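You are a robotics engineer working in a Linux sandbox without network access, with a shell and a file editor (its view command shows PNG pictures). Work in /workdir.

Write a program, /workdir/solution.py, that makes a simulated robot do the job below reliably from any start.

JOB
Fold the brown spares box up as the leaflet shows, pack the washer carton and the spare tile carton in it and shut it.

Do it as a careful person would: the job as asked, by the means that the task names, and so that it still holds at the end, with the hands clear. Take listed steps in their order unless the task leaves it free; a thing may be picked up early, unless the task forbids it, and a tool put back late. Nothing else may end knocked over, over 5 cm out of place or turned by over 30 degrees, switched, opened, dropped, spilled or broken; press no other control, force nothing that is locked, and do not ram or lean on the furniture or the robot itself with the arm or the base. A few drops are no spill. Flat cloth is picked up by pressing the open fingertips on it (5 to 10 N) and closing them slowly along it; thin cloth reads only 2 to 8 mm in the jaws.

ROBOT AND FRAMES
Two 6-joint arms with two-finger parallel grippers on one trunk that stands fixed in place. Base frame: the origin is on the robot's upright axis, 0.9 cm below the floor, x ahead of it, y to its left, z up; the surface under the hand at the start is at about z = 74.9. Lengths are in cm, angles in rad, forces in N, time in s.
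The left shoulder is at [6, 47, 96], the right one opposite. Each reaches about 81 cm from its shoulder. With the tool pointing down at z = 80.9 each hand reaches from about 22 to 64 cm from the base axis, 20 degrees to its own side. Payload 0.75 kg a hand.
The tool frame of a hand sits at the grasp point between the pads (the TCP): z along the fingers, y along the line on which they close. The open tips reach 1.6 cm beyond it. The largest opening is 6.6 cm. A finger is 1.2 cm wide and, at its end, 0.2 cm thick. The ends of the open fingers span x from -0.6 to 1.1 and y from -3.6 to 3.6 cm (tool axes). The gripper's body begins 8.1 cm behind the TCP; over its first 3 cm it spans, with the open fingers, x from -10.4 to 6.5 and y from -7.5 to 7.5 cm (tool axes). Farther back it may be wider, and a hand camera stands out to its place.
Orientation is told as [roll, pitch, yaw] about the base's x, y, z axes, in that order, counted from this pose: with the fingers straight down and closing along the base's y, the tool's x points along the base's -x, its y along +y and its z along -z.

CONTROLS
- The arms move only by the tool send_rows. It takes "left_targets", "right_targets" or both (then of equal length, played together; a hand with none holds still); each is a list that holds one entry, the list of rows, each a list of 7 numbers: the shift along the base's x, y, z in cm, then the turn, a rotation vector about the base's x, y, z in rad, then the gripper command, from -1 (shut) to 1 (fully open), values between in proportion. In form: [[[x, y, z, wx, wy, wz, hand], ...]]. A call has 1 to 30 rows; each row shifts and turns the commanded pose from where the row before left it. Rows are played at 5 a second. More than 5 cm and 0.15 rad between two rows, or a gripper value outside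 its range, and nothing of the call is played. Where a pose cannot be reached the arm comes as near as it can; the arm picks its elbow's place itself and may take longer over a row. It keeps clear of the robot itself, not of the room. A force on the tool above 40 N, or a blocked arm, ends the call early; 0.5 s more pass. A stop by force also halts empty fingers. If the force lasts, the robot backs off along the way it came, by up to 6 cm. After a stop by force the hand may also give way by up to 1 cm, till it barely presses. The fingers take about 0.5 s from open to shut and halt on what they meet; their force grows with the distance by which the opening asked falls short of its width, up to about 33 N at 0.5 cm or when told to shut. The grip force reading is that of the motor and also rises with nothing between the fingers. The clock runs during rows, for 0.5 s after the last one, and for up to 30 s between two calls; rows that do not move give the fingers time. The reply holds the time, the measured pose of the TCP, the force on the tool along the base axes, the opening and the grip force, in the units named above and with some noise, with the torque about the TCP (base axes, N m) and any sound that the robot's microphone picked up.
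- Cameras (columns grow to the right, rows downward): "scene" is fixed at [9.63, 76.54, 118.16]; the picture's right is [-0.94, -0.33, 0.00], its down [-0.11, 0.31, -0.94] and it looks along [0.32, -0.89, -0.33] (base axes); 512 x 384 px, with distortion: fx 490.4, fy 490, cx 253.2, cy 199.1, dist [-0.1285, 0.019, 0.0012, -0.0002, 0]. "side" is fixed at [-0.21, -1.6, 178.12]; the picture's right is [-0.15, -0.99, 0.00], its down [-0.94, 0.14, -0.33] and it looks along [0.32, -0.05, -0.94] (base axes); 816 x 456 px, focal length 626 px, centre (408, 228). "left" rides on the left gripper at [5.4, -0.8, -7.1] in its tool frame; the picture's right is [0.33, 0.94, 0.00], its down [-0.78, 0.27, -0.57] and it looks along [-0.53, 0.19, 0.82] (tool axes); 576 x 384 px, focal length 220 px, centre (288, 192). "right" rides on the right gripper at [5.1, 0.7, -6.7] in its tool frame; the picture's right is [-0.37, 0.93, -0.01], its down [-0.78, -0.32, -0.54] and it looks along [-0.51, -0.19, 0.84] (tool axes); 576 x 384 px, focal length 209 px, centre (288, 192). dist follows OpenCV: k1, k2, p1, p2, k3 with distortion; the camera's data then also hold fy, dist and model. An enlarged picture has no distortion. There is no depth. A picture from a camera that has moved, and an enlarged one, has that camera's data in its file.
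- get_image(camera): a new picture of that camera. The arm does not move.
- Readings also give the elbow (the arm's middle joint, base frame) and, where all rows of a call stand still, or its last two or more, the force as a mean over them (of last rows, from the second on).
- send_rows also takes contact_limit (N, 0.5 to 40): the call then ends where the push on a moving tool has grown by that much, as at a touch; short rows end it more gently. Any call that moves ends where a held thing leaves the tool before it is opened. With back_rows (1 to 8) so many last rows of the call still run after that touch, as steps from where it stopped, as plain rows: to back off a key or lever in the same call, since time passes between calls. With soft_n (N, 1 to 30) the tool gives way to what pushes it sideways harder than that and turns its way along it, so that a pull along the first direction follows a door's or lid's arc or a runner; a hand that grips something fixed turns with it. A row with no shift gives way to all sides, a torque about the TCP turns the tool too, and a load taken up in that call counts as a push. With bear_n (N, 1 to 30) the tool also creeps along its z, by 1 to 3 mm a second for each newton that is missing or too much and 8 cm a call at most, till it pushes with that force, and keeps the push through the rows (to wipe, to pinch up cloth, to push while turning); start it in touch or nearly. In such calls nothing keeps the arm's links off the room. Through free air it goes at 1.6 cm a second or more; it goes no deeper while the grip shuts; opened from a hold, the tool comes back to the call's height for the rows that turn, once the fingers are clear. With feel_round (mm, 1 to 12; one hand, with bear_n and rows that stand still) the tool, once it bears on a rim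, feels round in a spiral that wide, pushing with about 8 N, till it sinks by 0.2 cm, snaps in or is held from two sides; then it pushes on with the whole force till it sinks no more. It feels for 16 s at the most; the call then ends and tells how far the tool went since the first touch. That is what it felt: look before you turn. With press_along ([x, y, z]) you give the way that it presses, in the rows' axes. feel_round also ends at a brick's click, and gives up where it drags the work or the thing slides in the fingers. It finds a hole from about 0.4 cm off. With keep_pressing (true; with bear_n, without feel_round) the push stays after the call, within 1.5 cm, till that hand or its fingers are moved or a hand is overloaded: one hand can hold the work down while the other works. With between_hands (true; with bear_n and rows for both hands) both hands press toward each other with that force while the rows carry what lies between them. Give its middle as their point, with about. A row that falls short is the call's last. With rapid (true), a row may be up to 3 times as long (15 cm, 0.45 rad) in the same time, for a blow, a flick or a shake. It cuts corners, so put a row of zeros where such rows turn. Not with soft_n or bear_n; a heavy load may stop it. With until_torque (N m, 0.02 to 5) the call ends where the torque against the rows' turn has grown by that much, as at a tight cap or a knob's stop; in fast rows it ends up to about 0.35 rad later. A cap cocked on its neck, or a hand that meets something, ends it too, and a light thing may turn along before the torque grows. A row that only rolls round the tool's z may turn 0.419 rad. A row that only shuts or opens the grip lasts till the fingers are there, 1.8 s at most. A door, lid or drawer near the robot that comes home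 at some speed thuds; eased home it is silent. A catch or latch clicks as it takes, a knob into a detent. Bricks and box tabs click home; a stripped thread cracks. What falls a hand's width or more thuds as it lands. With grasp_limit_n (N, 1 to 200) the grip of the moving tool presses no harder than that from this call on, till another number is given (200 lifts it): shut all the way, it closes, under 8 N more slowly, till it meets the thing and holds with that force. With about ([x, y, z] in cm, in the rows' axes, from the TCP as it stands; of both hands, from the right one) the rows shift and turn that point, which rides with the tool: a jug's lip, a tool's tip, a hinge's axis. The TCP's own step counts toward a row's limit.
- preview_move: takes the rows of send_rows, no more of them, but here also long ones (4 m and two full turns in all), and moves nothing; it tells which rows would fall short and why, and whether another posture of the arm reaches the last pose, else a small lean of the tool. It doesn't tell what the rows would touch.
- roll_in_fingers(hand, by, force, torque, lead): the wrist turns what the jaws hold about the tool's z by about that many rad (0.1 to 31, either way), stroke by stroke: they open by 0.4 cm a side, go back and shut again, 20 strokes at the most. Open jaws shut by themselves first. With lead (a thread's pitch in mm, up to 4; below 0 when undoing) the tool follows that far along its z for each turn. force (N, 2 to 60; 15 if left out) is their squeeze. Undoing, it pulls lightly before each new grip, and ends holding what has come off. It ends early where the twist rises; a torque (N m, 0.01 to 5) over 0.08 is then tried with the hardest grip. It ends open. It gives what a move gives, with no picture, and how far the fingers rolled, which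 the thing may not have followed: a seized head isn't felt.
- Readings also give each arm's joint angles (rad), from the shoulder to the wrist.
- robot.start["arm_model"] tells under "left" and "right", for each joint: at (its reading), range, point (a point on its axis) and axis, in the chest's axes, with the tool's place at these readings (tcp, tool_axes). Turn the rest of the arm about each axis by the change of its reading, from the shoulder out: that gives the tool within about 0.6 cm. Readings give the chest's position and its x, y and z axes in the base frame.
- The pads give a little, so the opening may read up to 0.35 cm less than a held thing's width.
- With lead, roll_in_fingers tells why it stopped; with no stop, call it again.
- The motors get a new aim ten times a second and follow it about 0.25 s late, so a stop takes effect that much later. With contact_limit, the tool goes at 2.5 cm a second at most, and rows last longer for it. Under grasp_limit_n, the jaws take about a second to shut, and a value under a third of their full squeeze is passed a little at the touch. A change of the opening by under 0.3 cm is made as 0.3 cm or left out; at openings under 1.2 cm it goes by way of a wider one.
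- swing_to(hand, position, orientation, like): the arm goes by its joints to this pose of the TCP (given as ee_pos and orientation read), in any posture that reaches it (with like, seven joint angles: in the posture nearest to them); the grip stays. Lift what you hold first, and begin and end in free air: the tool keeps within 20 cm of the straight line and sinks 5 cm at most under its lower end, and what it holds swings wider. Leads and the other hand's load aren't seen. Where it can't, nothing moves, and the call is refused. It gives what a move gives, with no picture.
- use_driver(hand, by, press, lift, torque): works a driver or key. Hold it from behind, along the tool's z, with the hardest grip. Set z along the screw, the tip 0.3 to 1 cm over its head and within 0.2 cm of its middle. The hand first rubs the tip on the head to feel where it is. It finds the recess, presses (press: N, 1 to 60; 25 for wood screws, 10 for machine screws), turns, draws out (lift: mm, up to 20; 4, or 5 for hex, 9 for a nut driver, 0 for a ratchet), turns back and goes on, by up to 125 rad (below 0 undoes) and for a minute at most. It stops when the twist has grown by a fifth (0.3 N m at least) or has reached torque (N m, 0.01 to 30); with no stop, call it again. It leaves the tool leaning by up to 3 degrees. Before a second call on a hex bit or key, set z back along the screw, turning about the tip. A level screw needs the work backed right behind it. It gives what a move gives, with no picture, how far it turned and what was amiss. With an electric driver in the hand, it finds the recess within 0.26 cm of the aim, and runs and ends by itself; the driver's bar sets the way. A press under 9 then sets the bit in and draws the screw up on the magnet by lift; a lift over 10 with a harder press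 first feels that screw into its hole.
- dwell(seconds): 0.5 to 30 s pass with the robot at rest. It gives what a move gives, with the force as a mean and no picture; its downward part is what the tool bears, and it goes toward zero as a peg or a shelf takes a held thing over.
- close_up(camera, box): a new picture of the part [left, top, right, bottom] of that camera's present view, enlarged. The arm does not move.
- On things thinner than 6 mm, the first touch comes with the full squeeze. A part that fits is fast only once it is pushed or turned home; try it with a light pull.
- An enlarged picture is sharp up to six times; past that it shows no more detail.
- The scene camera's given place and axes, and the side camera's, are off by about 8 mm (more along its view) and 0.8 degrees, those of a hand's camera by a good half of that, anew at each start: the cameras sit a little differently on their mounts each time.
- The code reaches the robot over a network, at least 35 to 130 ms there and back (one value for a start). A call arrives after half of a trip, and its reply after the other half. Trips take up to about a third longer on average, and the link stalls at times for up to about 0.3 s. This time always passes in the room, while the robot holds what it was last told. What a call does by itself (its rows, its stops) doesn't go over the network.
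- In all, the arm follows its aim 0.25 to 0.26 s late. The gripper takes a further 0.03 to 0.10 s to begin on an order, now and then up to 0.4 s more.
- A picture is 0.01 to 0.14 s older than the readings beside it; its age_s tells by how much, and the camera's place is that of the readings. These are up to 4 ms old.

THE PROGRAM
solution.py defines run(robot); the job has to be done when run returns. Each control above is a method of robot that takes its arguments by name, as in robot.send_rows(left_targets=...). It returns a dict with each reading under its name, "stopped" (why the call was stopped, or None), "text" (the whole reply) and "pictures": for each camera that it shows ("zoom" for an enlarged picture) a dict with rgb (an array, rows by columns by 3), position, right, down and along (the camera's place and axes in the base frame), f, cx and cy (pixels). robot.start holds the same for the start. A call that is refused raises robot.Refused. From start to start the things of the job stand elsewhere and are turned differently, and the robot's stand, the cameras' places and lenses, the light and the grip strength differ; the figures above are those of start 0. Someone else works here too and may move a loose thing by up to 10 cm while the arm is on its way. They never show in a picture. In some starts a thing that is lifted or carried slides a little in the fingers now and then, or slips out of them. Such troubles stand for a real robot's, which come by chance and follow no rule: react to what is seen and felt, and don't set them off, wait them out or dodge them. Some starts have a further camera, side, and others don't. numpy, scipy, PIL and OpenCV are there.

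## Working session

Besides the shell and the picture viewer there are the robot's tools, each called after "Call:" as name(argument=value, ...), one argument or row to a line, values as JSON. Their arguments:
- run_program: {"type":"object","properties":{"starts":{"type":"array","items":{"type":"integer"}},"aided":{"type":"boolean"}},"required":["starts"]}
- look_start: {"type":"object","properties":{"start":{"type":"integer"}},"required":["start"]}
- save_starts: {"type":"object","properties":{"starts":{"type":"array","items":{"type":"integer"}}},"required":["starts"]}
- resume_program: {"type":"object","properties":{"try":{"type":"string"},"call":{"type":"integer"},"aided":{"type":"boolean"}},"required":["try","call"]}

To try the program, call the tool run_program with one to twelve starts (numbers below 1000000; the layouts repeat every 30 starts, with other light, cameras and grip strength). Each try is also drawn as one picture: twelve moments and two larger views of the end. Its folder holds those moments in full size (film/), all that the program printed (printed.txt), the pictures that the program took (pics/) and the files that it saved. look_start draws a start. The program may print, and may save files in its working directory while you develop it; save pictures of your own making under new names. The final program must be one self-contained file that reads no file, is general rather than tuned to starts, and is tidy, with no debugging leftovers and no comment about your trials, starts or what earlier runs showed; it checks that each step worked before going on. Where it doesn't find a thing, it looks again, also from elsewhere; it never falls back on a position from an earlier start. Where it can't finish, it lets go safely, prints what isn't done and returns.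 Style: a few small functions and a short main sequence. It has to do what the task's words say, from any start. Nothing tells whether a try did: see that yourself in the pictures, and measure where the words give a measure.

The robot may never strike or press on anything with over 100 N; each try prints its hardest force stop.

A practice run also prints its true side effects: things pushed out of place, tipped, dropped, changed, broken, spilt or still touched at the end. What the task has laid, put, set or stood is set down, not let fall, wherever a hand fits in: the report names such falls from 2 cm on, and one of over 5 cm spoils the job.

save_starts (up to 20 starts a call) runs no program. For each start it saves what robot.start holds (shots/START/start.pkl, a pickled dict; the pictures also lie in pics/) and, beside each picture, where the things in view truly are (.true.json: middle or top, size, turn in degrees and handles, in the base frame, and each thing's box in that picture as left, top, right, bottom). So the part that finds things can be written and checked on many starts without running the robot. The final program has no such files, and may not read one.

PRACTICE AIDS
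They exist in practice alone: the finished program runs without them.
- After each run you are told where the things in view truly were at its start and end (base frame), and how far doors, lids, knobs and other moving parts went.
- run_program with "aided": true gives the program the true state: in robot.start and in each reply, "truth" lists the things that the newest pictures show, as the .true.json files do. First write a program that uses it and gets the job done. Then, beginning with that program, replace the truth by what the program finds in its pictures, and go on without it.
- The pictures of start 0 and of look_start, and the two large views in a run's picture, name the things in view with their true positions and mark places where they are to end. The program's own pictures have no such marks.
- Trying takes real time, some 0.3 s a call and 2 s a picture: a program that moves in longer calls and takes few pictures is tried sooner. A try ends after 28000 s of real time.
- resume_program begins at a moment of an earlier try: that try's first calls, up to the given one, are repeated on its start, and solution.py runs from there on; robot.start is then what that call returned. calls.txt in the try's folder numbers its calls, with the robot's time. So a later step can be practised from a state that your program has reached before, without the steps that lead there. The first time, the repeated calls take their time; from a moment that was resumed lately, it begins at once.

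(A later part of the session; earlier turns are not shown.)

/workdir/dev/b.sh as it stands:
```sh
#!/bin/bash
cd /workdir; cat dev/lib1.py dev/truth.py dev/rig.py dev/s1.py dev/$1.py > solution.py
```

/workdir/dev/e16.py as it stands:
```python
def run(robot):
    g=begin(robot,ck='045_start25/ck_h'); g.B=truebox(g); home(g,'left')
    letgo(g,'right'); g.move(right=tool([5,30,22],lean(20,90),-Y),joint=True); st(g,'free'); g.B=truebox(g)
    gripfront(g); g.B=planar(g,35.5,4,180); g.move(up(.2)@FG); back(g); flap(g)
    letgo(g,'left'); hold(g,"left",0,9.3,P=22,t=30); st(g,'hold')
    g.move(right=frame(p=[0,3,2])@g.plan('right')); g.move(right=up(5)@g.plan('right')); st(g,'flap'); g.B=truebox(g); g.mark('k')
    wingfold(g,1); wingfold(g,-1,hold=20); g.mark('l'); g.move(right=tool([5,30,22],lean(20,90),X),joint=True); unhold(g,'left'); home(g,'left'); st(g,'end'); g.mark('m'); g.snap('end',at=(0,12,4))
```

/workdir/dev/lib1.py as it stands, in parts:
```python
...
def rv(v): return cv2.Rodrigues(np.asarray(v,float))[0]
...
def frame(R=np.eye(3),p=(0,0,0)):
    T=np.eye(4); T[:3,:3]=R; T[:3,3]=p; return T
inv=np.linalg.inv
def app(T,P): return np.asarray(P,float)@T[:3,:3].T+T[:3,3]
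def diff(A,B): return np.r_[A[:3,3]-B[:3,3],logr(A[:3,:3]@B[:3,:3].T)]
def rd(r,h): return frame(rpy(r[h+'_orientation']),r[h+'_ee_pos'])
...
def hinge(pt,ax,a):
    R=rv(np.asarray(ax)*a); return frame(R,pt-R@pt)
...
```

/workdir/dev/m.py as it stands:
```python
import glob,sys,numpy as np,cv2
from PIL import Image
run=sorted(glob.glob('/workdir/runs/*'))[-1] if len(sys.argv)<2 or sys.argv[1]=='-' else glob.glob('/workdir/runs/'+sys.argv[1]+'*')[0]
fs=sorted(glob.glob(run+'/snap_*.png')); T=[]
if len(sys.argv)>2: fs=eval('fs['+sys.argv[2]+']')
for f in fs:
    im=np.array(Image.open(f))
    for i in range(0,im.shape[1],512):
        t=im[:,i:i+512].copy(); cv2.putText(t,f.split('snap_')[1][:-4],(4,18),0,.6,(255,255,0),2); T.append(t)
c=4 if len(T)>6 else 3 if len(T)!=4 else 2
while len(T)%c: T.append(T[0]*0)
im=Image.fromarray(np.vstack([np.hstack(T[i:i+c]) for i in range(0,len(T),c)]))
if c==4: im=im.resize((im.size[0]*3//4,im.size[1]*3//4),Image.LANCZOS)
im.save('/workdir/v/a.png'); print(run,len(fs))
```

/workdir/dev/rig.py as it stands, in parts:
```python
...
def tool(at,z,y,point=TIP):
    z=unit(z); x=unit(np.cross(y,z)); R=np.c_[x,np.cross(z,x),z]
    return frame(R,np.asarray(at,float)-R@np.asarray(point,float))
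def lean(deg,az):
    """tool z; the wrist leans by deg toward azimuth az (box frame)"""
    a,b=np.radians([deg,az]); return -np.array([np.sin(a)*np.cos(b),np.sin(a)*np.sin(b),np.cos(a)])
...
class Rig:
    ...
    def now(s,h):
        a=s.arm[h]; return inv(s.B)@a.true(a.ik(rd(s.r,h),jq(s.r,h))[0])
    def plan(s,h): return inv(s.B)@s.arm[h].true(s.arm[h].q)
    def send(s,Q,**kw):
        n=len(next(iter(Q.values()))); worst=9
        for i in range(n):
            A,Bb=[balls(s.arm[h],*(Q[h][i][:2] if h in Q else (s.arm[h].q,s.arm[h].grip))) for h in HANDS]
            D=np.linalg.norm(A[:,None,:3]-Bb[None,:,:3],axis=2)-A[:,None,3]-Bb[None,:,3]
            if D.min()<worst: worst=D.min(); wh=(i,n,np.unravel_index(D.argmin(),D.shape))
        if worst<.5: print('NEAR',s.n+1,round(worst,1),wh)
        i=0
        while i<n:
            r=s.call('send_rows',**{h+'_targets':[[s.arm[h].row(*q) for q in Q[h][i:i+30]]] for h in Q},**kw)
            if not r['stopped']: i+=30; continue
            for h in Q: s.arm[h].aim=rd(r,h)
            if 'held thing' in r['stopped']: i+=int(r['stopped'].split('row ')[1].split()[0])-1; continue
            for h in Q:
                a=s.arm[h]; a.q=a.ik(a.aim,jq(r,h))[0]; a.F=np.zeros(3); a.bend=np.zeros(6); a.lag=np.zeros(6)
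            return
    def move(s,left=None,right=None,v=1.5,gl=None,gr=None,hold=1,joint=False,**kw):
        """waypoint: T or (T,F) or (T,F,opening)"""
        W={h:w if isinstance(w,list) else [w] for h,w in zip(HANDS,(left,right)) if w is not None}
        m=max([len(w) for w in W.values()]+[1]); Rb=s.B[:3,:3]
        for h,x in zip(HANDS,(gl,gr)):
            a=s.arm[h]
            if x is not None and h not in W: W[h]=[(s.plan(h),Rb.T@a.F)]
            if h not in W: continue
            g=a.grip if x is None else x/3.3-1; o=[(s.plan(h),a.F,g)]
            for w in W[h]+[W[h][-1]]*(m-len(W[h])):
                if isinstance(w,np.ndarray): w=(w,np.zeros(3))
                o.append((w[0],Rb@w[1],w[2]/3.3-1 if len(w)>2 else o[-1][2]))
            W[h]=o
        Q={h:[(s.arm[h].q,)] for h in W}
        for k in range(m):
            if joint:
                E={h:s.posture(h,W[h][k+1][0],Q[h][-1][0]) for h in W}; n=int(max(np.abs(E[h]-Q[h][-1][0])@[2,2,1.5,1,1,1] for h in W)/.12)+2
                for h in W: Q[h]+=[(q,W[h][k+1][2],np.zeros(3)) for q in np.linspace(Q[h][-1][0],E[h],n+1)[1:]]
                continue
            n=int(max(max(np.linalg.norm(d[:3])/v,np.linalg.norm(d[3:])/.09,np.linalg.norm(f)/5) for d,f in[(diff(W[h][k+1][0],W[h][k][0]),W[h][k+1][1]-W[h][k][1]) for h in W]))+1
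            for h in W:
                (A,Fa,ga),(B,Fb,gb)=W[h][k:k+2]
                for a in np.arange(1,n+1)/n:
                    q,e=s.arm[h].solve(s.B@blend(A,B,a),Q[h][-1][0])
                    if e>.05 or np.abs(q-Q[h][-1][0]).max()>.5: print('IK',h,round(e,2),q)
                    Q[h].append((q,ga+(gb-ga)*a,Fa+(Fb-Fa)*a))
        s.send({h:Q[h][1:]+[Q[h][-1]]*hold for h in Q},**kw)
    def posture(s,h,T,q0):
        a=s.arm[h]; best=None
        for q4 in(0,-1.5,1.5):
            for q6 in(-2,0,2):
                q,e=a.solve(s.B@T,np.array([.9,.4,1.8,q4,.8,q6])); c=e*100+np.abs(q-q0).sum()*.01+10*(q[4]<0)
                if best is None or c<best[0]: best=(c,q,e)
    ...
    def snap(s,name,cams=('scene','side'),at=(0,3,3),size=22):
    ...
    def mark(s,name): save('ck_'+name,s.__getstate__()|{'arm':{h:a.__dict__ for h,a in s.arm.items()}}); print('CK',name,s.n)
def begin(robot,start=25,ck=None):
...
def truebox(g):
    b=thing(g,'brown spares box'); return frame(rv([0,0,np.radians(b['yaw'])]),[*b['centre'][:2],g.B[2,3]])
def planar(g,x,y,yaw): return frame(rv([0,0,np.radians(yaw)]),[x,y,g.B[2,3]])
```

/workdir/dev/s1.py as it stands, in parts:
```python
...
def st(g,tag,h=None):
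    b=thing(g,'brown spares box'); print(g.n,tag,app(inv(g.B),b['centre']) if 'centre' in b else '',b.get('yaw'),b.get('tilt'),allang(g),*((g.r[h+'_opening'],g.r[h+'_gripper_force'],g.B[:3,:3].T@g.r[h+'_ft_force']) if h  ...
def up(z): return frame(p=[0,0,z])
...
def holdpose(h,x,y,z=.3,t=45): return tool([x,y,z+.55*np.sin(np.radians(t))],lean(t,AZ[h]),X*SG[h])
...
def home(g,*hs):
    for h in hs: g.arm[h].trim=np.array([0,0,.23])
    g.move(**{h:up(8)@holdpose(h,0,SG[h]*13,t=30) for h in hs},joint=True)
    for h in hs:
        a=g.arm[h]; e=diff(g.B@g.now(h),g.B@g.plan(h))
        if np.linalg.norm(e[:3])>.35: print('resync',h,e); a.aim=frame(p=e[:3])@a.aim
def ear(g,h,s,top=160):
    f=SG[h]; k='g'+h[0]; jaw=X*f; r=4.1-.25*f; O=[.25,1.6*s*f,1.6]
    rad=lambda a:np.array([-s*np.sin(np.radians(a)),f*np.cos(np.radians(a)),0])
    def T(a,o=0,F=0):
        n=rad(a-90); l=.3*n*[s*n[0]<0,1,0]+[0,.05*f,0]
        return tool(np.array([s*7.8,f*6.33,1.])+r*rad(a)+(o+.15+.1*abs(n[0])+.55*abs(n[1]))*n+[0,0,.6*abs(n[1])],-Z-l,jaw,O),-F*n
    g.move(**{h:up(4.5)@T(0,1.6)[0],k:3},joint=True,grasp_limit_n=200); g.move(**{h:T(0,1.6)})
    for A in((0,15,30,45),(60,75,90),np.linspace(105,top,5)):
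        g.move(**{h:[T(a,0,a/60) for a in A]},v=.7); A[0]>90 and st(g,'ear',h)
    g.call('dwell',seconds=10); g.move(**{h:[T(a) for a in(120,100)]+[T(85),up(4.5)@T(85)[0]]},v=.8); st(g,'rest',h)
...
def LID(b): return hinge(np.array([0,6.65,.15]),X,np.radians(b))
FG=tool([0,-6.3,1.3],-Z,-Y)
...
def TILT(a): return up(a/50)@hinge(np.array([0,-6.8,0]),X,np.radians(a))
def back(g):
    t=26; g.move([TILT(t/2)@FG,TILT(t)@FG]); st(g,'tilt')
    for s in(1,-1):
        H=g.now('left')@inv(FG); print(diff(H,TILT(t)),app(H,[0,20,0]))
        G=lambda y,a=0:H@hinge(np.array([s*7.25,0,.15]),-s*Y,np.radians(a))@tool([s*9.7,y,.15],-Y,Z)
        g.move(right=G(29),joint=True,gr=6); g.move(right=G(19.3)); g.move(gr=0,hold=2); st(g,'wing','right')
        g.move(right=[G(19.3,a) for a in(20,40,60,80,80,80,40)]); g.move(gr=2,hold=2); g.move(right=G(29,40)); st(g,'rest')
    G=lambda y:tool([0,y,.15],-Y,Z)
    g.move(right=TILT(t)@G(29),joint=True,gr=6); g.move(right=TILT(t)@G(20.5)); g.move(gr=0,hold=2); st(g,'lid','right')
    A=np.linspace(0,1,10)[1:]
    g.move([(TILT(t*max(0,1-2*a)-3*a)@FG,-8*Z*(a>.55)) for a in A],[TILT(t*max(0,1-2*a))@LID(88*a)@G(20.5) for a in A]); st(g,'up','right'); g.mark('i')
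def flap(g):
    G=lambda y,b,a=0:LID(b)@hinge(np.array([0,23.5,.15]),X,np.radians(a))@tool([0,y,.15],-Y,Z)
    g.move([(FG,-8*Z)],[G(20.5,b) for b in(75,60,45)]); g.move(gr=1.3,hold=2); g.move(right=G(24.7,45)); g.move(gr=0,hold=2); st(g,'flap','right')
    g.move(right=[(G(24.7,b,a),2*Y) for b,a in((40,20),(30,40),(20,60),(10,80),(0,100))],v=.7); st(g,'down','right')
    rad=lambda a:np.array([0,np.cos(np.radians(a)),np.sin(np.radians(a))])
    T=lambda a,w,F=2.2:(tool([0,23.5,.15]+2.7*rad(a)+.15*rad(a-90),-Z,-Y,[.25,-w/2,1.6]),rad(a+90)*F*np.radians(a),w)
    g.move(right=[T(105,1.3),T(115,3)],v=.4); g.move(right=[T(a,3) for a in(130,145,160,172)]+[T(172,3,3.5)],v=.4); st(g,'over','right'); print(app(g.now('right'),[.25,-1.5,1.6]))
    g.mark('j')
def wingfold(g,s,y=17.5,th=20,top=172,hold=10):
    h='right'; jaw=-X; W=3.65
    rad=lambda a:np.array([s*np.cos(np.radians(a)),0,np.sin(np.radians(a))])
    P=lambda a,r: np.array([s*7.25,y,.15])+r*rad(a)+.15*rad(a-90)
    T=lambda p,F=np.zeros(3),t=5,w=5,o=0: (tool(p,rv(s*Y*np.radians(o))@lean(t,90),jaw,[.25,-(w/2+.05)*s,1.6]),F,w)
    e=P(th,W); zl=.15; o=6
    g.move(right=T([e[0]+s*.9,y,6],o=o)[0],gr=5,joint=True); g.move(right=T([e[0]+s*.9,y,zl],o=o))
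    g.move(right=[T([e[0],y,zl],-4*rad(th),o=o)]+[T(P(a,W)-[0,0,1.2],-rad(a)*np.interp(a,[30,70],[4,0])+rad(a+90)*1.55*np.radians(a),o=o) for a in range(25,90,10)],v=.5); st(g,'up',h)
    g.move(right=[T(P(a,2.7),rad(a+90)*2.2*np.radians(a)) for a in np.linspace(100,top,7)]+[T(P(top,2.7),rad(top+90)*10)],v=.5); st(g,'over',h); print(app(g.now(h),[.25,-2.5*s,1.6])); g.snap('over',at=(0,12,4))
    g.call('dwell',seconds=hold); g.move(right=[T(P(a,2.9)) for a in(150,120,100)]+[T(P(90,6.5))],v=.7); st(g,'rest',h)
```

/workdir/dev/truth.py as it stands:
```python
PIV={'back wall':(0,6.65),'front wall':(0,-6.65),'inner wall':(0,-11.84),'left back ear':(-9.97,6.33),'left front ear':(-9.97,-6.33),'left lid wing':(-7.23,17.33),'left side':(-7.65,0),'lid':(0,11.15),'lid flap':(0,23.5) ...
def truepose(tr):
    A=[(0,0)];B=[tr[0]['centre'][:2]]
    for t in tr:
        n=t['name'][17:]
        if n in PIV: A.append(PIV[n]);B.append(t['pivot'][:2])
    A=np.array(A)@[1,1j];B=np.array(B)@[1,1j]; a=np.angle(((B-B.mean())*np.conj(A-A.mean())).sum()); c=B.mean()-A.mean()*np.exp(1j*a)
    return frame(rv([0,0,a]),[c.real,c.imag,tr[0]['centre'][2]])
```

Call:
resume_program(
  try="045_start25",
  call=213,
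  aided=true,
)

```text
start 25: the program ran to its end; ended at 796 s after 71 calls; force stops 1, the hardest at 44 N; side effects: none; picture: runs/050_start25/film.png
truly, at the start (base frame, cm): brown spares box middle [33.1, -1.1, 73.2], turned -98.0 degrees; washer carton middle [30.9, 19.5, 74.0], turned 36.0 degrees; brown spares box inside top [33.2, -1.1, 73.3], turned -98.0 degrees; spare tile carton middle [42.1, 13.7, 74.0], turned 139.0 degrees; brown spares box right side middle [31.6, -10.9, 73.2], turned to -0.0 degrees (shut 90.0, open 0.0); brown spares box back wall middle [41.9, -2.4, 73.2], turned to -0.0 degrees (shut 90.0, open 0.0); brown spares box right back ear middle [40.4, -12.1, 73.2], turned to 0.0 degrees (shut 90.0, open 0.0); brown spares box front wall middle [24.2, 0.3, 73.2], turned to -0.0 degrees (shut 90.0, open 0.0); brown spares box right front ear middle [22.5, -9.5, 73.2], turned to -0.0 degrees (shut 90.0, open 0.0); brown spares box wall top middle [21.7, 0.6, 73.2], turned to -0.0 degrees (shut 90.0, open 0.0); brown spares box left side middle [34.5, 8.8, 73.2], turned to -0.0 degrees (shut 90.0, open 0.0); brown spares box left back ear middle [43.3, 7.4, 73.2], turned to 0.0 degrees (shut 90.0, open 0.0); brown spares box lid middle [50.2, -3.6, 73.2], turned to -0.0 degrees (shut 90.0, open 0.0); brown spares box right lid wing middle [49.2, -12.4, 73.2], turned to 0.0 degrees (shut 90.0, open 0.0); brown spares box inner wall middle [19.2, 1.0, 73.2], turned to 0.0 degrees (shut 90.0, open 0.0); leaflet middle [62.8, 29.7, 86.3], turned -92.0 degrees
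truly, at the end (base frame, cm): brown spares box middle [35.8, 4.5, 73.2], turned 180.0 degrees; washer carton middle [29.8, 30.1, 74.0], turned -1.0 degrees; brown spares box inside top [35.8, 4.3, 73.3], turned 180.0 degrees; spare tile carton middle [40.8, 30.2, 74.0], turned -180.0 degrees; brown spares box wall top middle [35.8, 10.8, 77.7], turned to 81.2 degrees (shut 90.0, open 0.0); brown spares box front wall middle [35.8, 11.2, 75.4], turned to 89.4 degrees (shut 90.0, open 0.0); brown spares box inner wall middle [35.8, 10.4, 75.5], turned to 97.8 degrees (shut 90.0, open 0.0); brown spares box left side middle [43.5, 4.5, 75.4], turned to 88.8 degrees (shut 90.0, open 0.0); brown spares box right side middle [28.2, 4.5, 75.4], turned to 90.2 degrees (shut 90.0, open 0.0); valve housing middle [38.0, -33.2, 76.2], turned -68.0 degrees; brown spares box left back ear middle [41.0, -2.1, 75.5], turned to 85.4 degrees (shut 90.0, open 0.0); brown spares box right back ear middle [30.7, -2.0, 75.4], turned to 87.5 degrees (shut 90.0, open 0.0); yellow float middle [25.5, -32.8, 74.5], turned -76.0 degrees; brown spares box lid flap middle [35.8, -20.8, 73.2], turned to 0.3 degrees (shut 90.0, open 0.0); brown spares box back wall middle [35.8, -4.5, 73.2], turned to -0.0 degrees (shut 90.0, open 0.0); plunger tube middle [45.9, -33.5, 77.4], turned -60.0 degrees
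truly, parts that move: brown spares box right side turns from 90 (shut) to 0 (open) degrees: -0 at the start, -0 to 90.2 on the way, 90.2 at the end; brown spares box back wall turns from 90 (shut) to 0 (open) degrees: -0 at the start, -4.5 to 7 on the way, -0 at the end; brown spares box right back ear turns from 90 (shut) to 0 (open) degrees: 0 at the start, 0 to 87.5 on the way, 87.5 at the end; brown spares box front wall turns from 90 (shut) to 0 (open) degrees: -0 at the start, -0 to 90.5 on the way, 89.4 at the end; brown spares box right front ear turns from 90 (shut) to 0 (open) degrees: -0 at the start, -0 to -0 on the way, -0 at the end; brown spares box wall top turns from 90 (shut) to 0 (open) degrees: -0 at the start, -0 to 81.5 on the way, 81.2 at the end; brown spares box left side turns from 90 (shut) to 0 (open) degrees: -0 at the start, -0 to 88.8 on the way, 88.8 at the end; brown spares box left back ear turns from 90 (shut) to 0 (open) degrees: 0 at the start, 0 to 85.4 on the way, 85.4 at the end
5 LS=89 L=-2 RBE=88 RLW=1 RS=90 WT=81 0.0 13.3 [0.2 1.3 1.2]
243 up [0.1  0.2  0.15] 180.0 0 FW=90 IW=99 LBE=85 LS=89 RBE=88 RLW=1 RS=90 WT=82 0.0 13.2 [ 4.7  6.  -1. ]
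CK i 243
247 flap [0.2  0.1  0.25] 180.0 1 FW=90 IW=99 LBE=85 LS=89 RBE=88 RLW=1 RS=90 WT=82 0.04 0.1 [-2.8 -3.2 -1.5]
248 down [0.2  0.1  0.25] 180.0 1 FW=90 IW=99 LBE=85 LS=89 RBE=88 RLW=1 RS=90 WT=82 0.04 0.0 [2.3 3.  1.3]
250 over [0.2  0.1  0.25] 180.0 1 FW=90 IW=99 LBE=85 LS=89 RBE=88 RLW=1 RS=90 WT=82 2.97 0.1 [-0.2  0.3  0.6]
[-0.35 19.67  2.61]
CK j 250
!! 256 left hand out of reach, approached as far as the arm can row 3 (row 3: the arm would meet the other arm; short by 0.5 cm and 0.0 rad)
!! 257 left hand out of reach, approached as far as the arm can row 2 (row 2: the arm would meet the other arm; short by 0.3 cm and 0.0 rad)
257 hold [0.2  0.   0.15] -180.0 0 FW=89 IW=98 LBE=85 LS=89 RBE=88 RLW=1 RS=90 WT=81
259 flap [0.2  0.   0.15] -180.0 0 FW=89 IW=98 LBE=85 LS=89 RBE=88 RLW=1 RS=90 WT=81
CK k 259
263 up [0.   0.   0.15] -180.0 0 FW=89 IW=98 LBE=85 LS=89 RBE=88 RLW=1 RS=90 WT=81 4.97 0.1 [3.2 2.7 0.6]
!! 264 right hand out of reach, approached as far as the arm can row 13 (row 13: the arm would meet the other arm; short by 0.4 cm and 0.0 rad)
264 over [0.   0.   0.15] -180.0 0 FW=89 IW=98 LBE=85 LS=89 RBE=88 RLW=1 RS=90 WT=81 4.97 0.0 [2.7 2.8 2.3]
[ 3.82 16.67  3.6 ]
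!! 268 right hand out of reach, approached as far as the arm can row 1 (row 1: the arm would meet the other arm; short by 1.4 cm and 0.017 rad)
268 rest [0.   0.   0.15] -180.0 0 FW=89 IW=98 LBE=85 LS=89 RBE=88 RLW=1 RS=90 WT=81 4.97 0.1 [2.6 2.5 0.6]
NEAR 269 -1.9 (7, 25, (np.int64(9), np.int64(8)))
!! 269 right hand out of reach, approached as far as the arm can row 1 (row 1: the arm would meet the other arm; short by 1.1 cm and 0.017 rad)
!! 270 stopped stopped in row 5 (right hand): the force on the tool passed its limit at 44 N (the readings are from after the stop); the commanded pose is now the measured one
272 up [-0.5  -0.5   0.15] 180.0 0 FW=89 IW=98 LBE=85 LS=89 RBE=88 RLW=1 RS=90 WT=81 4.97 0.1 [-3.9 -3.2 -1.2]
273 over [-0.5  -0.5   0.15] 180.0 0 FW=89 IW=98 LBE=85 LS=89 RBE=88 RLW=1 RS=90 WT=81 4.97 0.1 [-0.2 -0.2  1.1]
[-3.99 17.87  0.65]
277 rest [-0.5  -0.5   0.15] 180.0 0 FW=89 IW=98 LBE=85 LS=89 RBE=88 RLW=1 RS=90 WT=81 4.97 0.0 [-0.4  0.1 -3.2]
CK l 277
resync left [ 1.84 -2.33  7.88 -0.1  -0.02  0.01]
282 end [-0.5  -0.5   0.15] 180.0 0 FW=89 IW=98 LBE=85 LS=89 RBE=88 RS=90 WT=81
CK m 282
```

```bash
cd /workdir && python3 dev/m.py
```

```text
/workdir/runs/050_start25 3
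```

View /workdir/v/a.png

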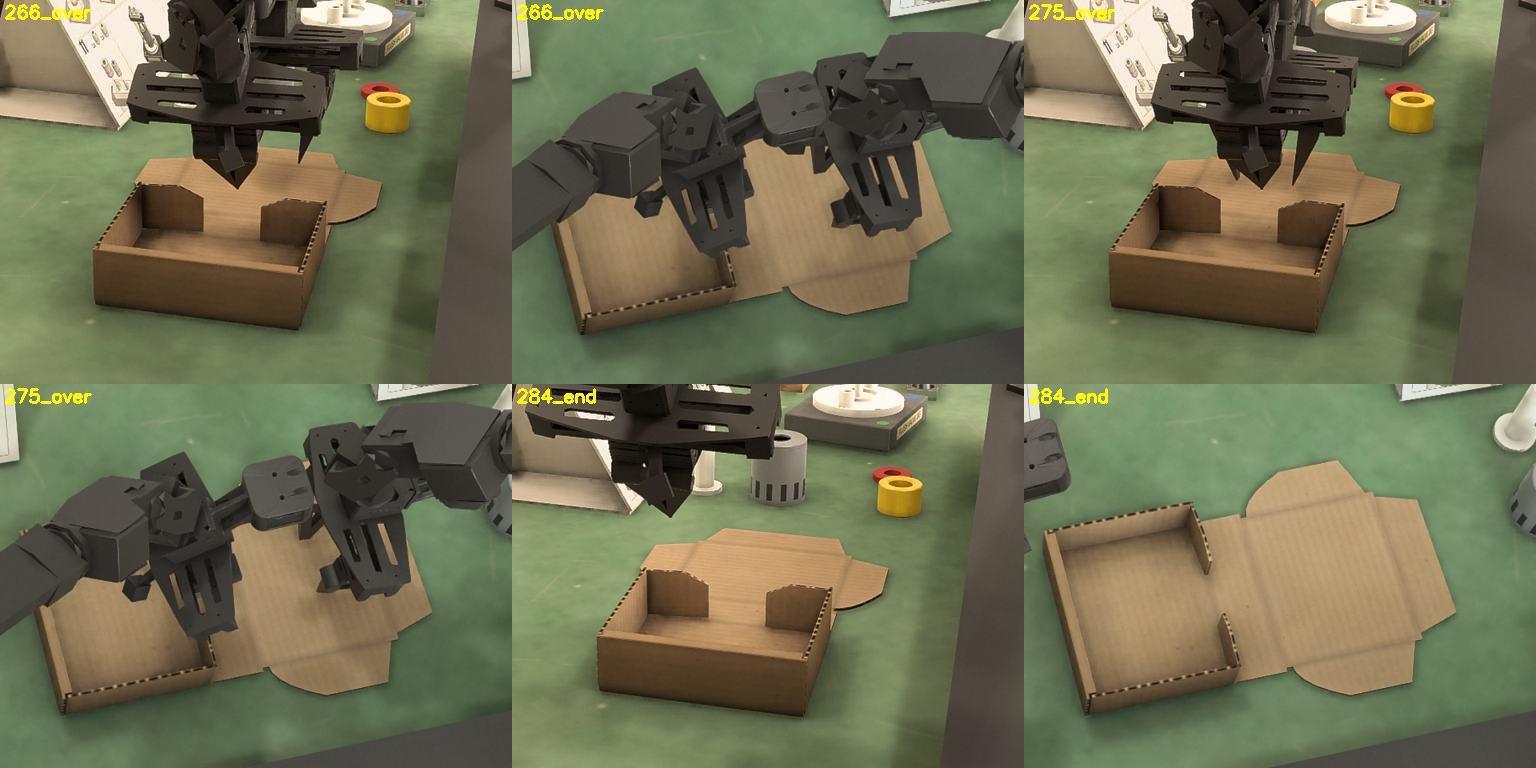

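```bash
cd /workdir && head -14 runs/050_start25/printed.txt | cut -c1-200
```

```text
resync left [ 0.33 -0.4   1.17 -0.    0.01 -0.01]
220 free [-0.7  -0.9   0.15] 179.0 0 FW=89 IW=98 LBE=85 LS=89 RBE=88 RS=90 WT=81
224 front [0.   0.   0.15] 179.0 0 FW=90 IW=99 LBE=85 LS=89 RBE=88 RLW=1 RS=90 WT=81 0.84 32.8 [-0.4   0.09  3.5 ]
226 tilt [ 0.2  -0.7   3.35] 179.0 26 BW=-1 FW=90 IW=99 LBE=85 LS=89 RBE=88 RLW=1 RS=90 WT=81
[ 0.02  0.   -0.11  0.01  0.    0.  ] [ 0.   17.2  12.35]
230 wing [-1.5  -2.2   2.95] -177.0 25 BW=7 FW=90 IW=99 LBE=85 LS=89 L=7 RBE=88 RLW=2 RS=90 WT=81 0.0 7.7 [3.8 5.1 2.8]
233 rest [ 0.   -1.1   3.25] -179.0 26 BW=-3 FW=90 IW=99 LBE=85 LS=89 L=-2 RBE=88 RLW=1 RS=90 WT=81
[-0.07 -0.43 -0.22  0.01 -0.    0.02] [-0.34 16.77 12.23]
236 wing [ 0.   -1.1   3.25] -180.0 26 BW=-3 FW=90 IW=99 LBE=85 LS=89 L=-2 RBE=88 RLW=1 RS=90 WT=81 0.0 0.1 [4.2 2.2 1.2]
239 rest [ 0.1  -1.1   3.25] -180.0 26 BW=-3 FW=90 IW=99 LBE=85 LS=89 L=-2 RBE=88 RS=90 WT=81
242 lid [ 0.1  -1.1   3.25] -180.0 26 BW=-3 FW=90 IW=99 LBE=85 LS=89 L=-2 RBE=88 RLW=1 RS=90 WT=81 0.0 13.3 [0.2 1.3 1.2]
243 up [0.1  0.2  0.15] 180.0 0 FW=90 IW=99 LBE=85 LS=89 RBE=88 RLW=1 RS=90 WT=82 0.0 13.2 [ 4.7  6.  -1. ]
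CK i 243
247 flap [0.2  0.1  0.25] 180.0 1 FW=90 IW=99 LBE=85 LS=89 RBE=88 RLW=1 RS=90 WT=82 0.04 0.1 [-2.8 -3.2 -1.5]
```

```bash
cd /workdir && python3 - <<'E'
s=open('dev/rig.py').read()
s=s.replace("            for h in Q: s.arm[h].aim=rd(r,h)\n","            for h in HANDS: a=s.arm[h]; a.aim=rd(r,h); Q.setdefault(h,[(a.q,a.grip,a.F)]*n)\n")
s=s.replace("""hold for h in Q},**kw)
""","""hold for h in Q},**kw)
        if joint:
            for h in W:
                a=s.arm[h]; e=diff(s.B@s.now(h),s.B@s.plan(h))
                if np.linalg.norm(e[:3])>.4: print('resync',h,e); a.aim=frame(rv(e[3:]*(np.linalg.norm(e[3:])>.025))@a.aim[:3,:3],a.aim[:3,3]+e[:3])
""")
open('dev/rig.py','w').write(s)
s=open('dev/s1.py').read()
i=s.index("    for h in hs:\n        a=g.arm[h]; e=diff"); j=s.index('def ear(')
s=s[:i]+s[j:]
s=s.replace("h='right'; jaw=-X; W=3.65","h='right'; jaw=X; W=3.65").replace("jaw,[.25,-(w/2+.05)*s,1.6]),F,w)\n    e=P(th,W)","jaw,[.25,(w/2+.05)*s,1.6]),F,w)\n    e=P(th,W)").replace("t=5,w=5,o=0","t=25,w=5,o=0").replace("y=17.5,th=20","y=17,th=25").replace("e=P(th,W); zl=.15","e=P(th,W); zl=.5").replace("range(25,90,10)","range(35,90,10)")
s=s.replace(".15*rad(a-90),-Z,-Y,",".15*rad(a-90),lean((a-105)/4,90),-Y,").replace("H=g.now('left')@inv(FG);","H=g.now('left')@inv(FG)@LID(-3);").replace("g.move(right=TILT(t)@G(29),joint=True,gr=6); g.move(right=TILT(t)@G(20.5));","g.move(right=H@G(29),joint=True,gr=6.6); g.move(right=H@G(20.5));").replace("G(29),joint=True,gr=6)","G(29),joint=True,gr=6.6)")
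open('dev/s1.py','w').write(s)
E
sed -i 's/P=22,t=30/P=22,t=42/' dev/e16.py; dev/b.sh e16
```

```text
(no output)
```

Call:
resume_program(
  try="045_start25",
  call=213,
  aided=true,
)

```text
start 25: the program ran to its end; ended at 795 s after 67 calls; force stops 0; side effects: none; picture: runs/051_start25/film.png
truly, at the start (base frame, cm): brown spares box middle [33.1, -1.1, 73.2], turned -98.0 degrees; washer carton middle [30.9, 19.5, 74.0], turned 36.0 degrees; brown spares box inside top [33.2, -1.1, 73.3], turned -98.0 degrees; spare tile carton middle [42.1, 13.7, 74.0], turned 139.0 degrees; brown spares box right side middle [31.6, -10.9, 73.2], turned to -0.0 degrees (shut 90.0, open 0.0); brown spares box back wall middle [41.9, -2.4, 73.2], turned to -0.0 degrees (shut 90.0, open 0.0); brown spares box right back ear middle [40.4, -12.1, 73.2], turned to 0.0 degrees (shut 90.0, open 0.0); brown spares box front wall middle [24.2, 0.3, 73.2], turned to -0.0 degrees (shut 90.0, open 0.0); brown spares box right front ear middle [22.5, -9.5, 73.2], turned to -0.0 degrees (shut 90.0, open 0.0); brown spares box wall top middle [21.7, 0.6, 73.2], turned to -0.0 degrees (shut 90.0, open 0.0); brown spares box left side middle [34.5, 8.8, 73.2], turned to -0.0 degrees (shut 90.0, open 0.0); brown spares box left back ear middle [43.3, 7.4, 73.2], turned to 0.0 degrees (shut 90.0, open 0.0); brown spares box lid middle [50.2, -3.6, 73.2], turned to -0.0 degrees (shut 90.0, open 0.0); brown spares box right lid wing middle [49.2, -12.4, 73.2], turned to 0.0 degrees (shut 90.0, open 0.0); brown spares box inner wall middle [19.2, 1.0, 73.2], turned to 0.0 degrees (shut 90.0, open 0.0); leaflet middle [62.8, 29.7, 86.3], turned -92.0 degrees
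truly, at the end (base frame, cm): brown spares box middle [35.6, 4.7, 73.2], turned 176.0 degrees; washer carton middle [29.8, 30.1, 74.0], turned -1.0 degrees; brown spares box inside top [35.6, 4.6, 73.3], turned 176.0 degrees; spare tile carton middle [40.8, 30.2, 74.0], turned -180.0 degrees; brown spares box wall top middle [36.0, 11.1, 77.7], turned to 81.5 degrees (shut 90.0, open 0.0); brown spares box front wall middle [36.0, 11.4, 75.4], turned to 89.4 degrees (shut 90.0, open 0.0); brown spares box inner wall middle [36.0, 10.7, 75.5], turned to 97.5 degrees (shut 90.0, open 0.0); brown spares box right side middle [28.0, 5.2, 75.4], turned to 90.2 degrees (shut 90.0, open 0.0); brown spares box left side middle [43.3, 4.3, 75.4], turned to 88.8 degrees (shut 90.0, open 0.0); brown spares box lid flap middle [34.2, -17.9, 76.9], turned to 103.5 degrees (shut 90.0, open 0.0); brown spares box right back ear middle [30.1, -1.3, 75.4], turned to 87.7 degrees (shut 90.0, open 0.0); brown spares box left back ear middle [40.3, -2.1, 75.5], turned to 85.7 degrees (shut 90.0, open 0.0); valve housing middle [38.0, -33.2, 76.2], turned -68.0 degrees; yellow float middle [25.5, -32.8, 74.5], turned -76.0 degrees; brown spares box back wall middle [35.0, -4.2, 73.4], turned to 6.8 degrees (shut 90.0, open 0.0); brown spares box right lid wing middle [27.7, -12.1, 76.1], turned to 103.2 degrees (shut 90.0, open 0.0)
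truly, parts that move: brown spares box right side turns from 90 (shut) to 0 (open) degrees: -0 at the start, -0 to 90.2 on the way, 90.2 at the end; brown spares box back wall turns from 90 (shut) to 0 (open) degrees: -0 at the start, -2.1 to 82.4 on the way, 6.8 at the end; brown spares box right back ear turns from 90 (shut) to 0 (open) degrees: 0 at the start, 0 to 89.1 on the way, 87.7 at the end; brown spares box front wall turns from 90 (shut) to 0 (open) degrees: -0 at the start, -0 to 90.5 on the way, 89.4 at the end; brown spares box right front ear turns from 90 (shut) to 0 (open) degrees: -0 at the start, -0 to -0 on the way, -0 at the end; brown spares box wall top turns from 90 (shut) to 0 (open) degrees: -0 at the start, -0 to 81.9 on the way, 81.5 at the end; brown spares box left side turns from 90 (shut) to 0 (open) degrees: -0 at the start, -0 to 88.8 on the way, 88.8 at the end; brown spares box left back ear turns from 90 (shut) to 0 (open) degrees: 0 at the start, 0 to 88.9 on the way, 85.7 at the end
 LS=89 RBE=88 RLW=1 RS=90 WT=81
[ 0.   -0.17  0.25 -0.04  0.01  0.01] [-0.02 17.45 11.8 ]
230 wing [ 0.2  -0.7   3.45] 179.0 26 BW=-2 FW=90 IW=100 LBE=85 LS=89 L=-1 RBE=88 RS=90 WT=81 0.22 17.6 [1.4 1.3 1.2]
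233 rest [ 0.1  -0.7   3.65] 179.0 27 BW=-2 FW=90 IW=100 LBE=85 LS=89 L=-2 LF=-3 RBE=88 RLW=37 RS=90 WT=81
[-0.08 -0.18  0.45 -0.04  0.01  0.01] [-0.15 17.4  12.08]
236 wing [ 0.1  -0.7   3.65] 179.0 27 BW=-1 FW=90 IW=100 LBE=85 LLW=1 LS=89 L=-2 LF=-2 RBE=88 RLW=37 RS=90 WT=81 0.22 17.3 [0.8 1.5 0.9]
239 rest [ 0.1  -0.7   3.55] 179.0 26 BW=-2 FW=90 IW=100 LBE=85 LLW=37 LS=89 L=-1 LF=-2 RBE=88 RS=90 WT=81
242 lid [ 0.1  -0.7   3.55] 179.0 26 BW=-2 FW=90 IW=100 LBE=85 LLW=37 LS=89 L=-1 LF=-2 RBE=88 RLW=37 RS=90 WT=81 0.22 16.6 [1.5 0.7 1. ]
243 up [0.   0.1  0.15] 179.0 0 BW=82 FW=90 IW=99 LBE=89 LLW=37 LS=89 L=7 LF=-2 RBE=89 RLW=37 RS=90 WT=82 0.22 16.4 [ 2.7  6.7 -0.8]
CK i 243
247 flap [ 0.2  -0.1   0.15] 179.0 1 BW=42 FW=90 IW=99 LBE=86 LLW=37 LS=89 L=2 LF=1 RBE=88 RLW=37 RS=90 WT=82 0.22 16.7 [-1.8 -2.4 -0.4]
248 down [ 0.1  -0.1   0.15] 180.0 0 FW=90 IW=99 LBE=86 LLW=37 LS=89 LF=98 RBE=88 RLW=37 RS=90 WT=82 0.22 17.9 [1.2 0.4 3.1]
250 over [ 0.1  -0.6   0.15] 179.0 0 FW=90 IW=99 LBE=86 LLW=37 LS=89 LF=172 RBE=88 RLW=37 RS=90 WT=82 3.1 2.2 [ 1.3  9.6 22.1]
[-0.28 21.88  0.49]
CK j 250
257 hold [ 0.   -0.8   0.55] 179.0 4 BW=4 FW=89 IW=98 LBE=86 LLW=37 LS=89 LF=172 RBE=88 RLW=37 RS=90 WT=82
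259 flap [ 0.   -0.8   0.55] 179.0 4 BW=4 IW=98 LBE=86 LLW=37 LS=89 LF=104 RBE=88 RLW=37 RS=90 WT=82
CK k 259
262 up [0.   0.   0.55] 179.0 4 BW=4 FW=89 IW=98 LBE=86 LLW=37 LS=89 L=5 LF=104 RBE=88 RLW=77 RS=90 WT=82 5.08 1.5 [5.86 2.5  0.  ]
263 over [0.   0.   0.55] 179.0 4 BW=4 FW=89 IW=98 LBE=86 LLW=37 LS=89 LF=104 RBE=88 RLW=172 RS=90 WT=82 5.17 4.4 [ 9.74  9.17 23.6 ]
[ 0.16 17.07  0.7 ]
267 rest [0.   0.   0.55] 179.0 4 BW=4 FW=89 IW=98 LBE=86 LLW=37 LS=89 LF=104 RBE=88 RLW=103 RS=90 WT=82 5.04 0.0 [-1.17 -1.62 -2.3 ]
270 up [0.   0.   0.55] 179.0 4 BW=4 FW=89 IW=98 LBE=86 LLW=82 LS=89 L=3 LF=104 RBE=88 RLW=103 RS=90 WT=82 5.1 2.8 [-7.83 -3.84 -2.9 ]
271 over [-0.1   0.1   0.65] 176.0 4 BW=4 FW=89 IW=98 LBE=86 LLW=172 LS=89 LF=104 RBE=88 RLW=103 RS=90 WT=82 5.06 1.5 [-4.43  1.82 14.9 ]
[-0.33 17.45  0.73]
275 rest [-0.1   0.1   0.65] 176.0 4 BW=4 FW=89 IW=98 LBE=86 LLW=104 LS=89 LF=104 RBE=88 RLW=103 RS=90 WT=82 5.04 0.0 [ 0.19  0.3  -3.2 ]
CK l 275
278 end [-0.1   0.1   0.15] 176.0 0 BW=7 FW=89 IW=98 LBE=86 LS=89 LF=104 RBE=88 RLW=103 RS=90 WT=82
CK m 278
```

```bash
cd /workdir && python3 dev/m.py; head -12 runs/051*/printed.txt
```

```text
/workdir/runs/051_start25 3
resync left [ 0.33 -0.4   1.17 -0.    0.01 -0.01]
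resync right [ 0.77  1.47  2.69 -0.03 -0.04 -0.01]
220 free [-0.7  -0.9   0.15] 179.0 0 FW=89 IW=98 LBE=85 LS=89 RBE=88 RS=90 WT=81
224 front [-0.    0.1   0.15] 179.0 0 FW=90 IW=100 LBE=85 LS=89 RBE=88 RS=90 WT=81 0.84 32.8 [-0.4   0.09  3.3 ]
226 tilt [ 0.2  -0.7   3.45] 179.0 26 BW=-1 FW=90 IW=100 LBE=85 LS=89 RBE=88 RLW=1 RS=90 WT=81
[ 0.   -0.17  0.25 -0.04  0.01  0.01] [-0.02 17.45 11.8 ]
230 wing [ 0.2  -0.7   3.45] 179.0 26 BW=-2 FW=90 IW=100 LBE=85 LS=89 L=-1 RBE=88 RS=90 WT=81 0.22 17.6 [1.4 1.3 1.2]
233 rest [ 0.1  -0.7   3.65] 179.0 27 BW=-2 FW=90 IW=100 LBE=85 LS=89 L=-2 LF=-3 RBE=88 RLW=37 RS=90 WT=81
[-0.08 -0.18  0.45 -0.04  0.01  0.01] [-0.15 17.4  12.08]
236 wing [ 0.1  -0.7   3.65] 179.0 27 BW=-1 FW=90 IW=100 LBE=85 LLW=1 LS=89 L=-2 LF=-2 RBE=88 RLW=37 RS=90 WT=81 0.22 17.3 [0.8 1.5 0.9]
239 rest [ 0.1  -0.7   3.55] 179.0 26 BW=-2 FW=90 IW=100 LBE=85 LLW=37 LS=89 L=-1 LF=-2 RBE=88 RS=90 WT=81
242 lid [ 0.1  -0.7   3.55] 179.0 26 BW=-2 FW=90 IW=100 LBE=85 LLW=37 LS=89 L=-1 LF=-2 RBE=88 RLW=37 RS=90 WT=81 0.22 16.6 [1.5 0.7 1. ]
```

View /workdir/v/a.png

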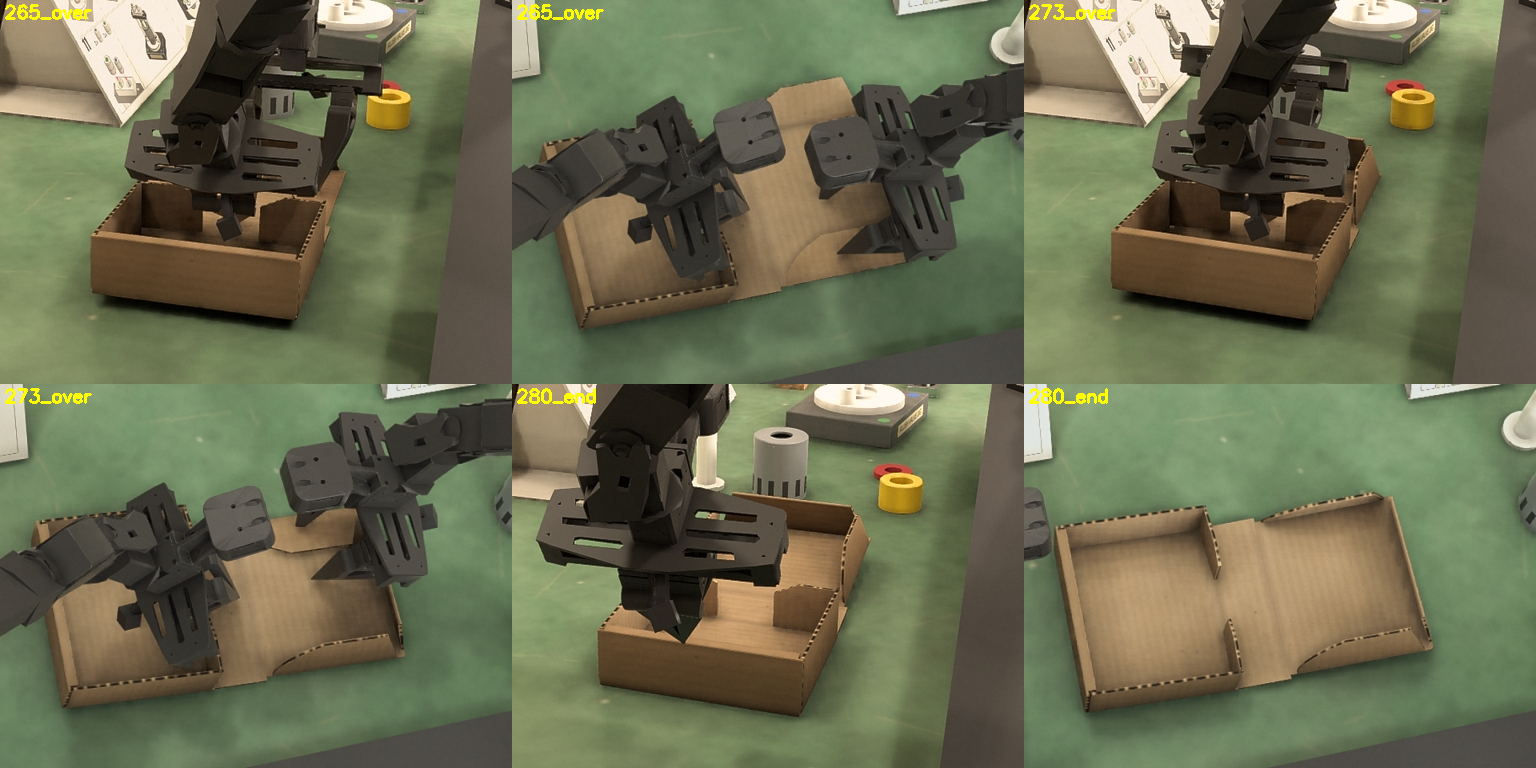

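```bash
cd /workdir && cat >> dev/s1.py <<'E'
def pack(g,c,s):
    B=g.B; g.B=planar(g,0,0,0); c=np.array([*c,.5])
    g.move(tool(c+6*Z,-Z,Y),joint=True,gl=6.6); g.move(tool(c,-Z,Y)); g.move(gl=0,grasp_limit_n=6,hold=5); g.move(tool(c+8*Z,-Z,Y)); w=g.r['left_opening']; g.B=B
    T=lambda z:tool([s*2.9,.7,z],-Z,-X)
    g.move(T(8),v=2.5); g.move(T(.85),v=1); g.move(gl=w+.6,grasp_limit_n=200,hold=2); g.move(T(8)); st(g,'packed','left')
def liftlid(g):
    G=lambda b,z=0:up(z)@LID(b)@tool([6.9,18.5,1.3],lean(35-.45*b,90),X)
    g.move(right=G(4,6),joint=True,gr=5); g.move(right=G(4)); g.move(gr=0,grasp_limit_n=8,hold=5); st(g,'wing','right')
    g.move(right=[G(b) for b in(15,30,45,60,75,75,75,75,75)]); st(g,'up','right'); g.move(right=[G(b) for b in(60,45,38)]); g.move(gr=3,grasp_limit_n=200,hold=2); g.move(right=G(38,7)); st(g,'rest')
def shut(g):
    def T(a,l,t,F=0,b=90):
        L=LID(b)@hinge(np.array([0,11.15,.15]),X,np.radians(l)); return tool(app(L,[0,11.15+a,-.3]),lean(t,90),X),F*L[:3,2]
    g.move(right=tool([0,27,14],lean(45,90),X),gr=4); g.move(right=[tool([0,24,6],lean(55,90),X),tool([0,17,3.5],lean(55,90),X)]); st(g,'under'); g.snap('under',('scene',),at=(0,8,6))
    for w in(T(6,15,55,1,50),T(4,25,55,2,75),T(2.8,35,50,3),T(3.5,50,45,3),T(4.5,65,40,3),T(5.5,75,35,3),T(6,82,35,3)): g.move(right=w,v=.6); st(g,'shut','right'); g.snap('s',('scene',),at=(0,3,6),size=14)
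    g.mark('o'); g.move([g.plan('left'),frame(p=[0,-4,3])@g.plan('left')]); st(g,'out')
    for F in(5,10,18): g.move(right=T(8,90,30,F),v=.5,hold=2); st(g,F,'right')
    g.snap('press',at=(0,3,6),size=14); g.mark('p'); g.move(right=up(8)@g.plan('right'),v=.5); st(g,'free'); g.snap('free',at=(0,3,6),size=14)
E
cat > dev/e17.py <<'E'
def run(robot):
    g=begin(robot,ck='051_start25/ck_m'); g.B=truebox(g)
    pack(g,(40.8,30.2),-1); pack(g,(29.8,30.1),1); g.B=truebox(g); g.mark('n')
    H=holdpose('left',0,-5.9,4.85,28); g.move(up(5)@H,joint=True,gl=3.5); g.move([H,(H,-12*Z)],v=.7)
    liftlid(g); g.mark('n2'); shut(g)
E
dev/b.sh e17
```

```text
(no output)
```

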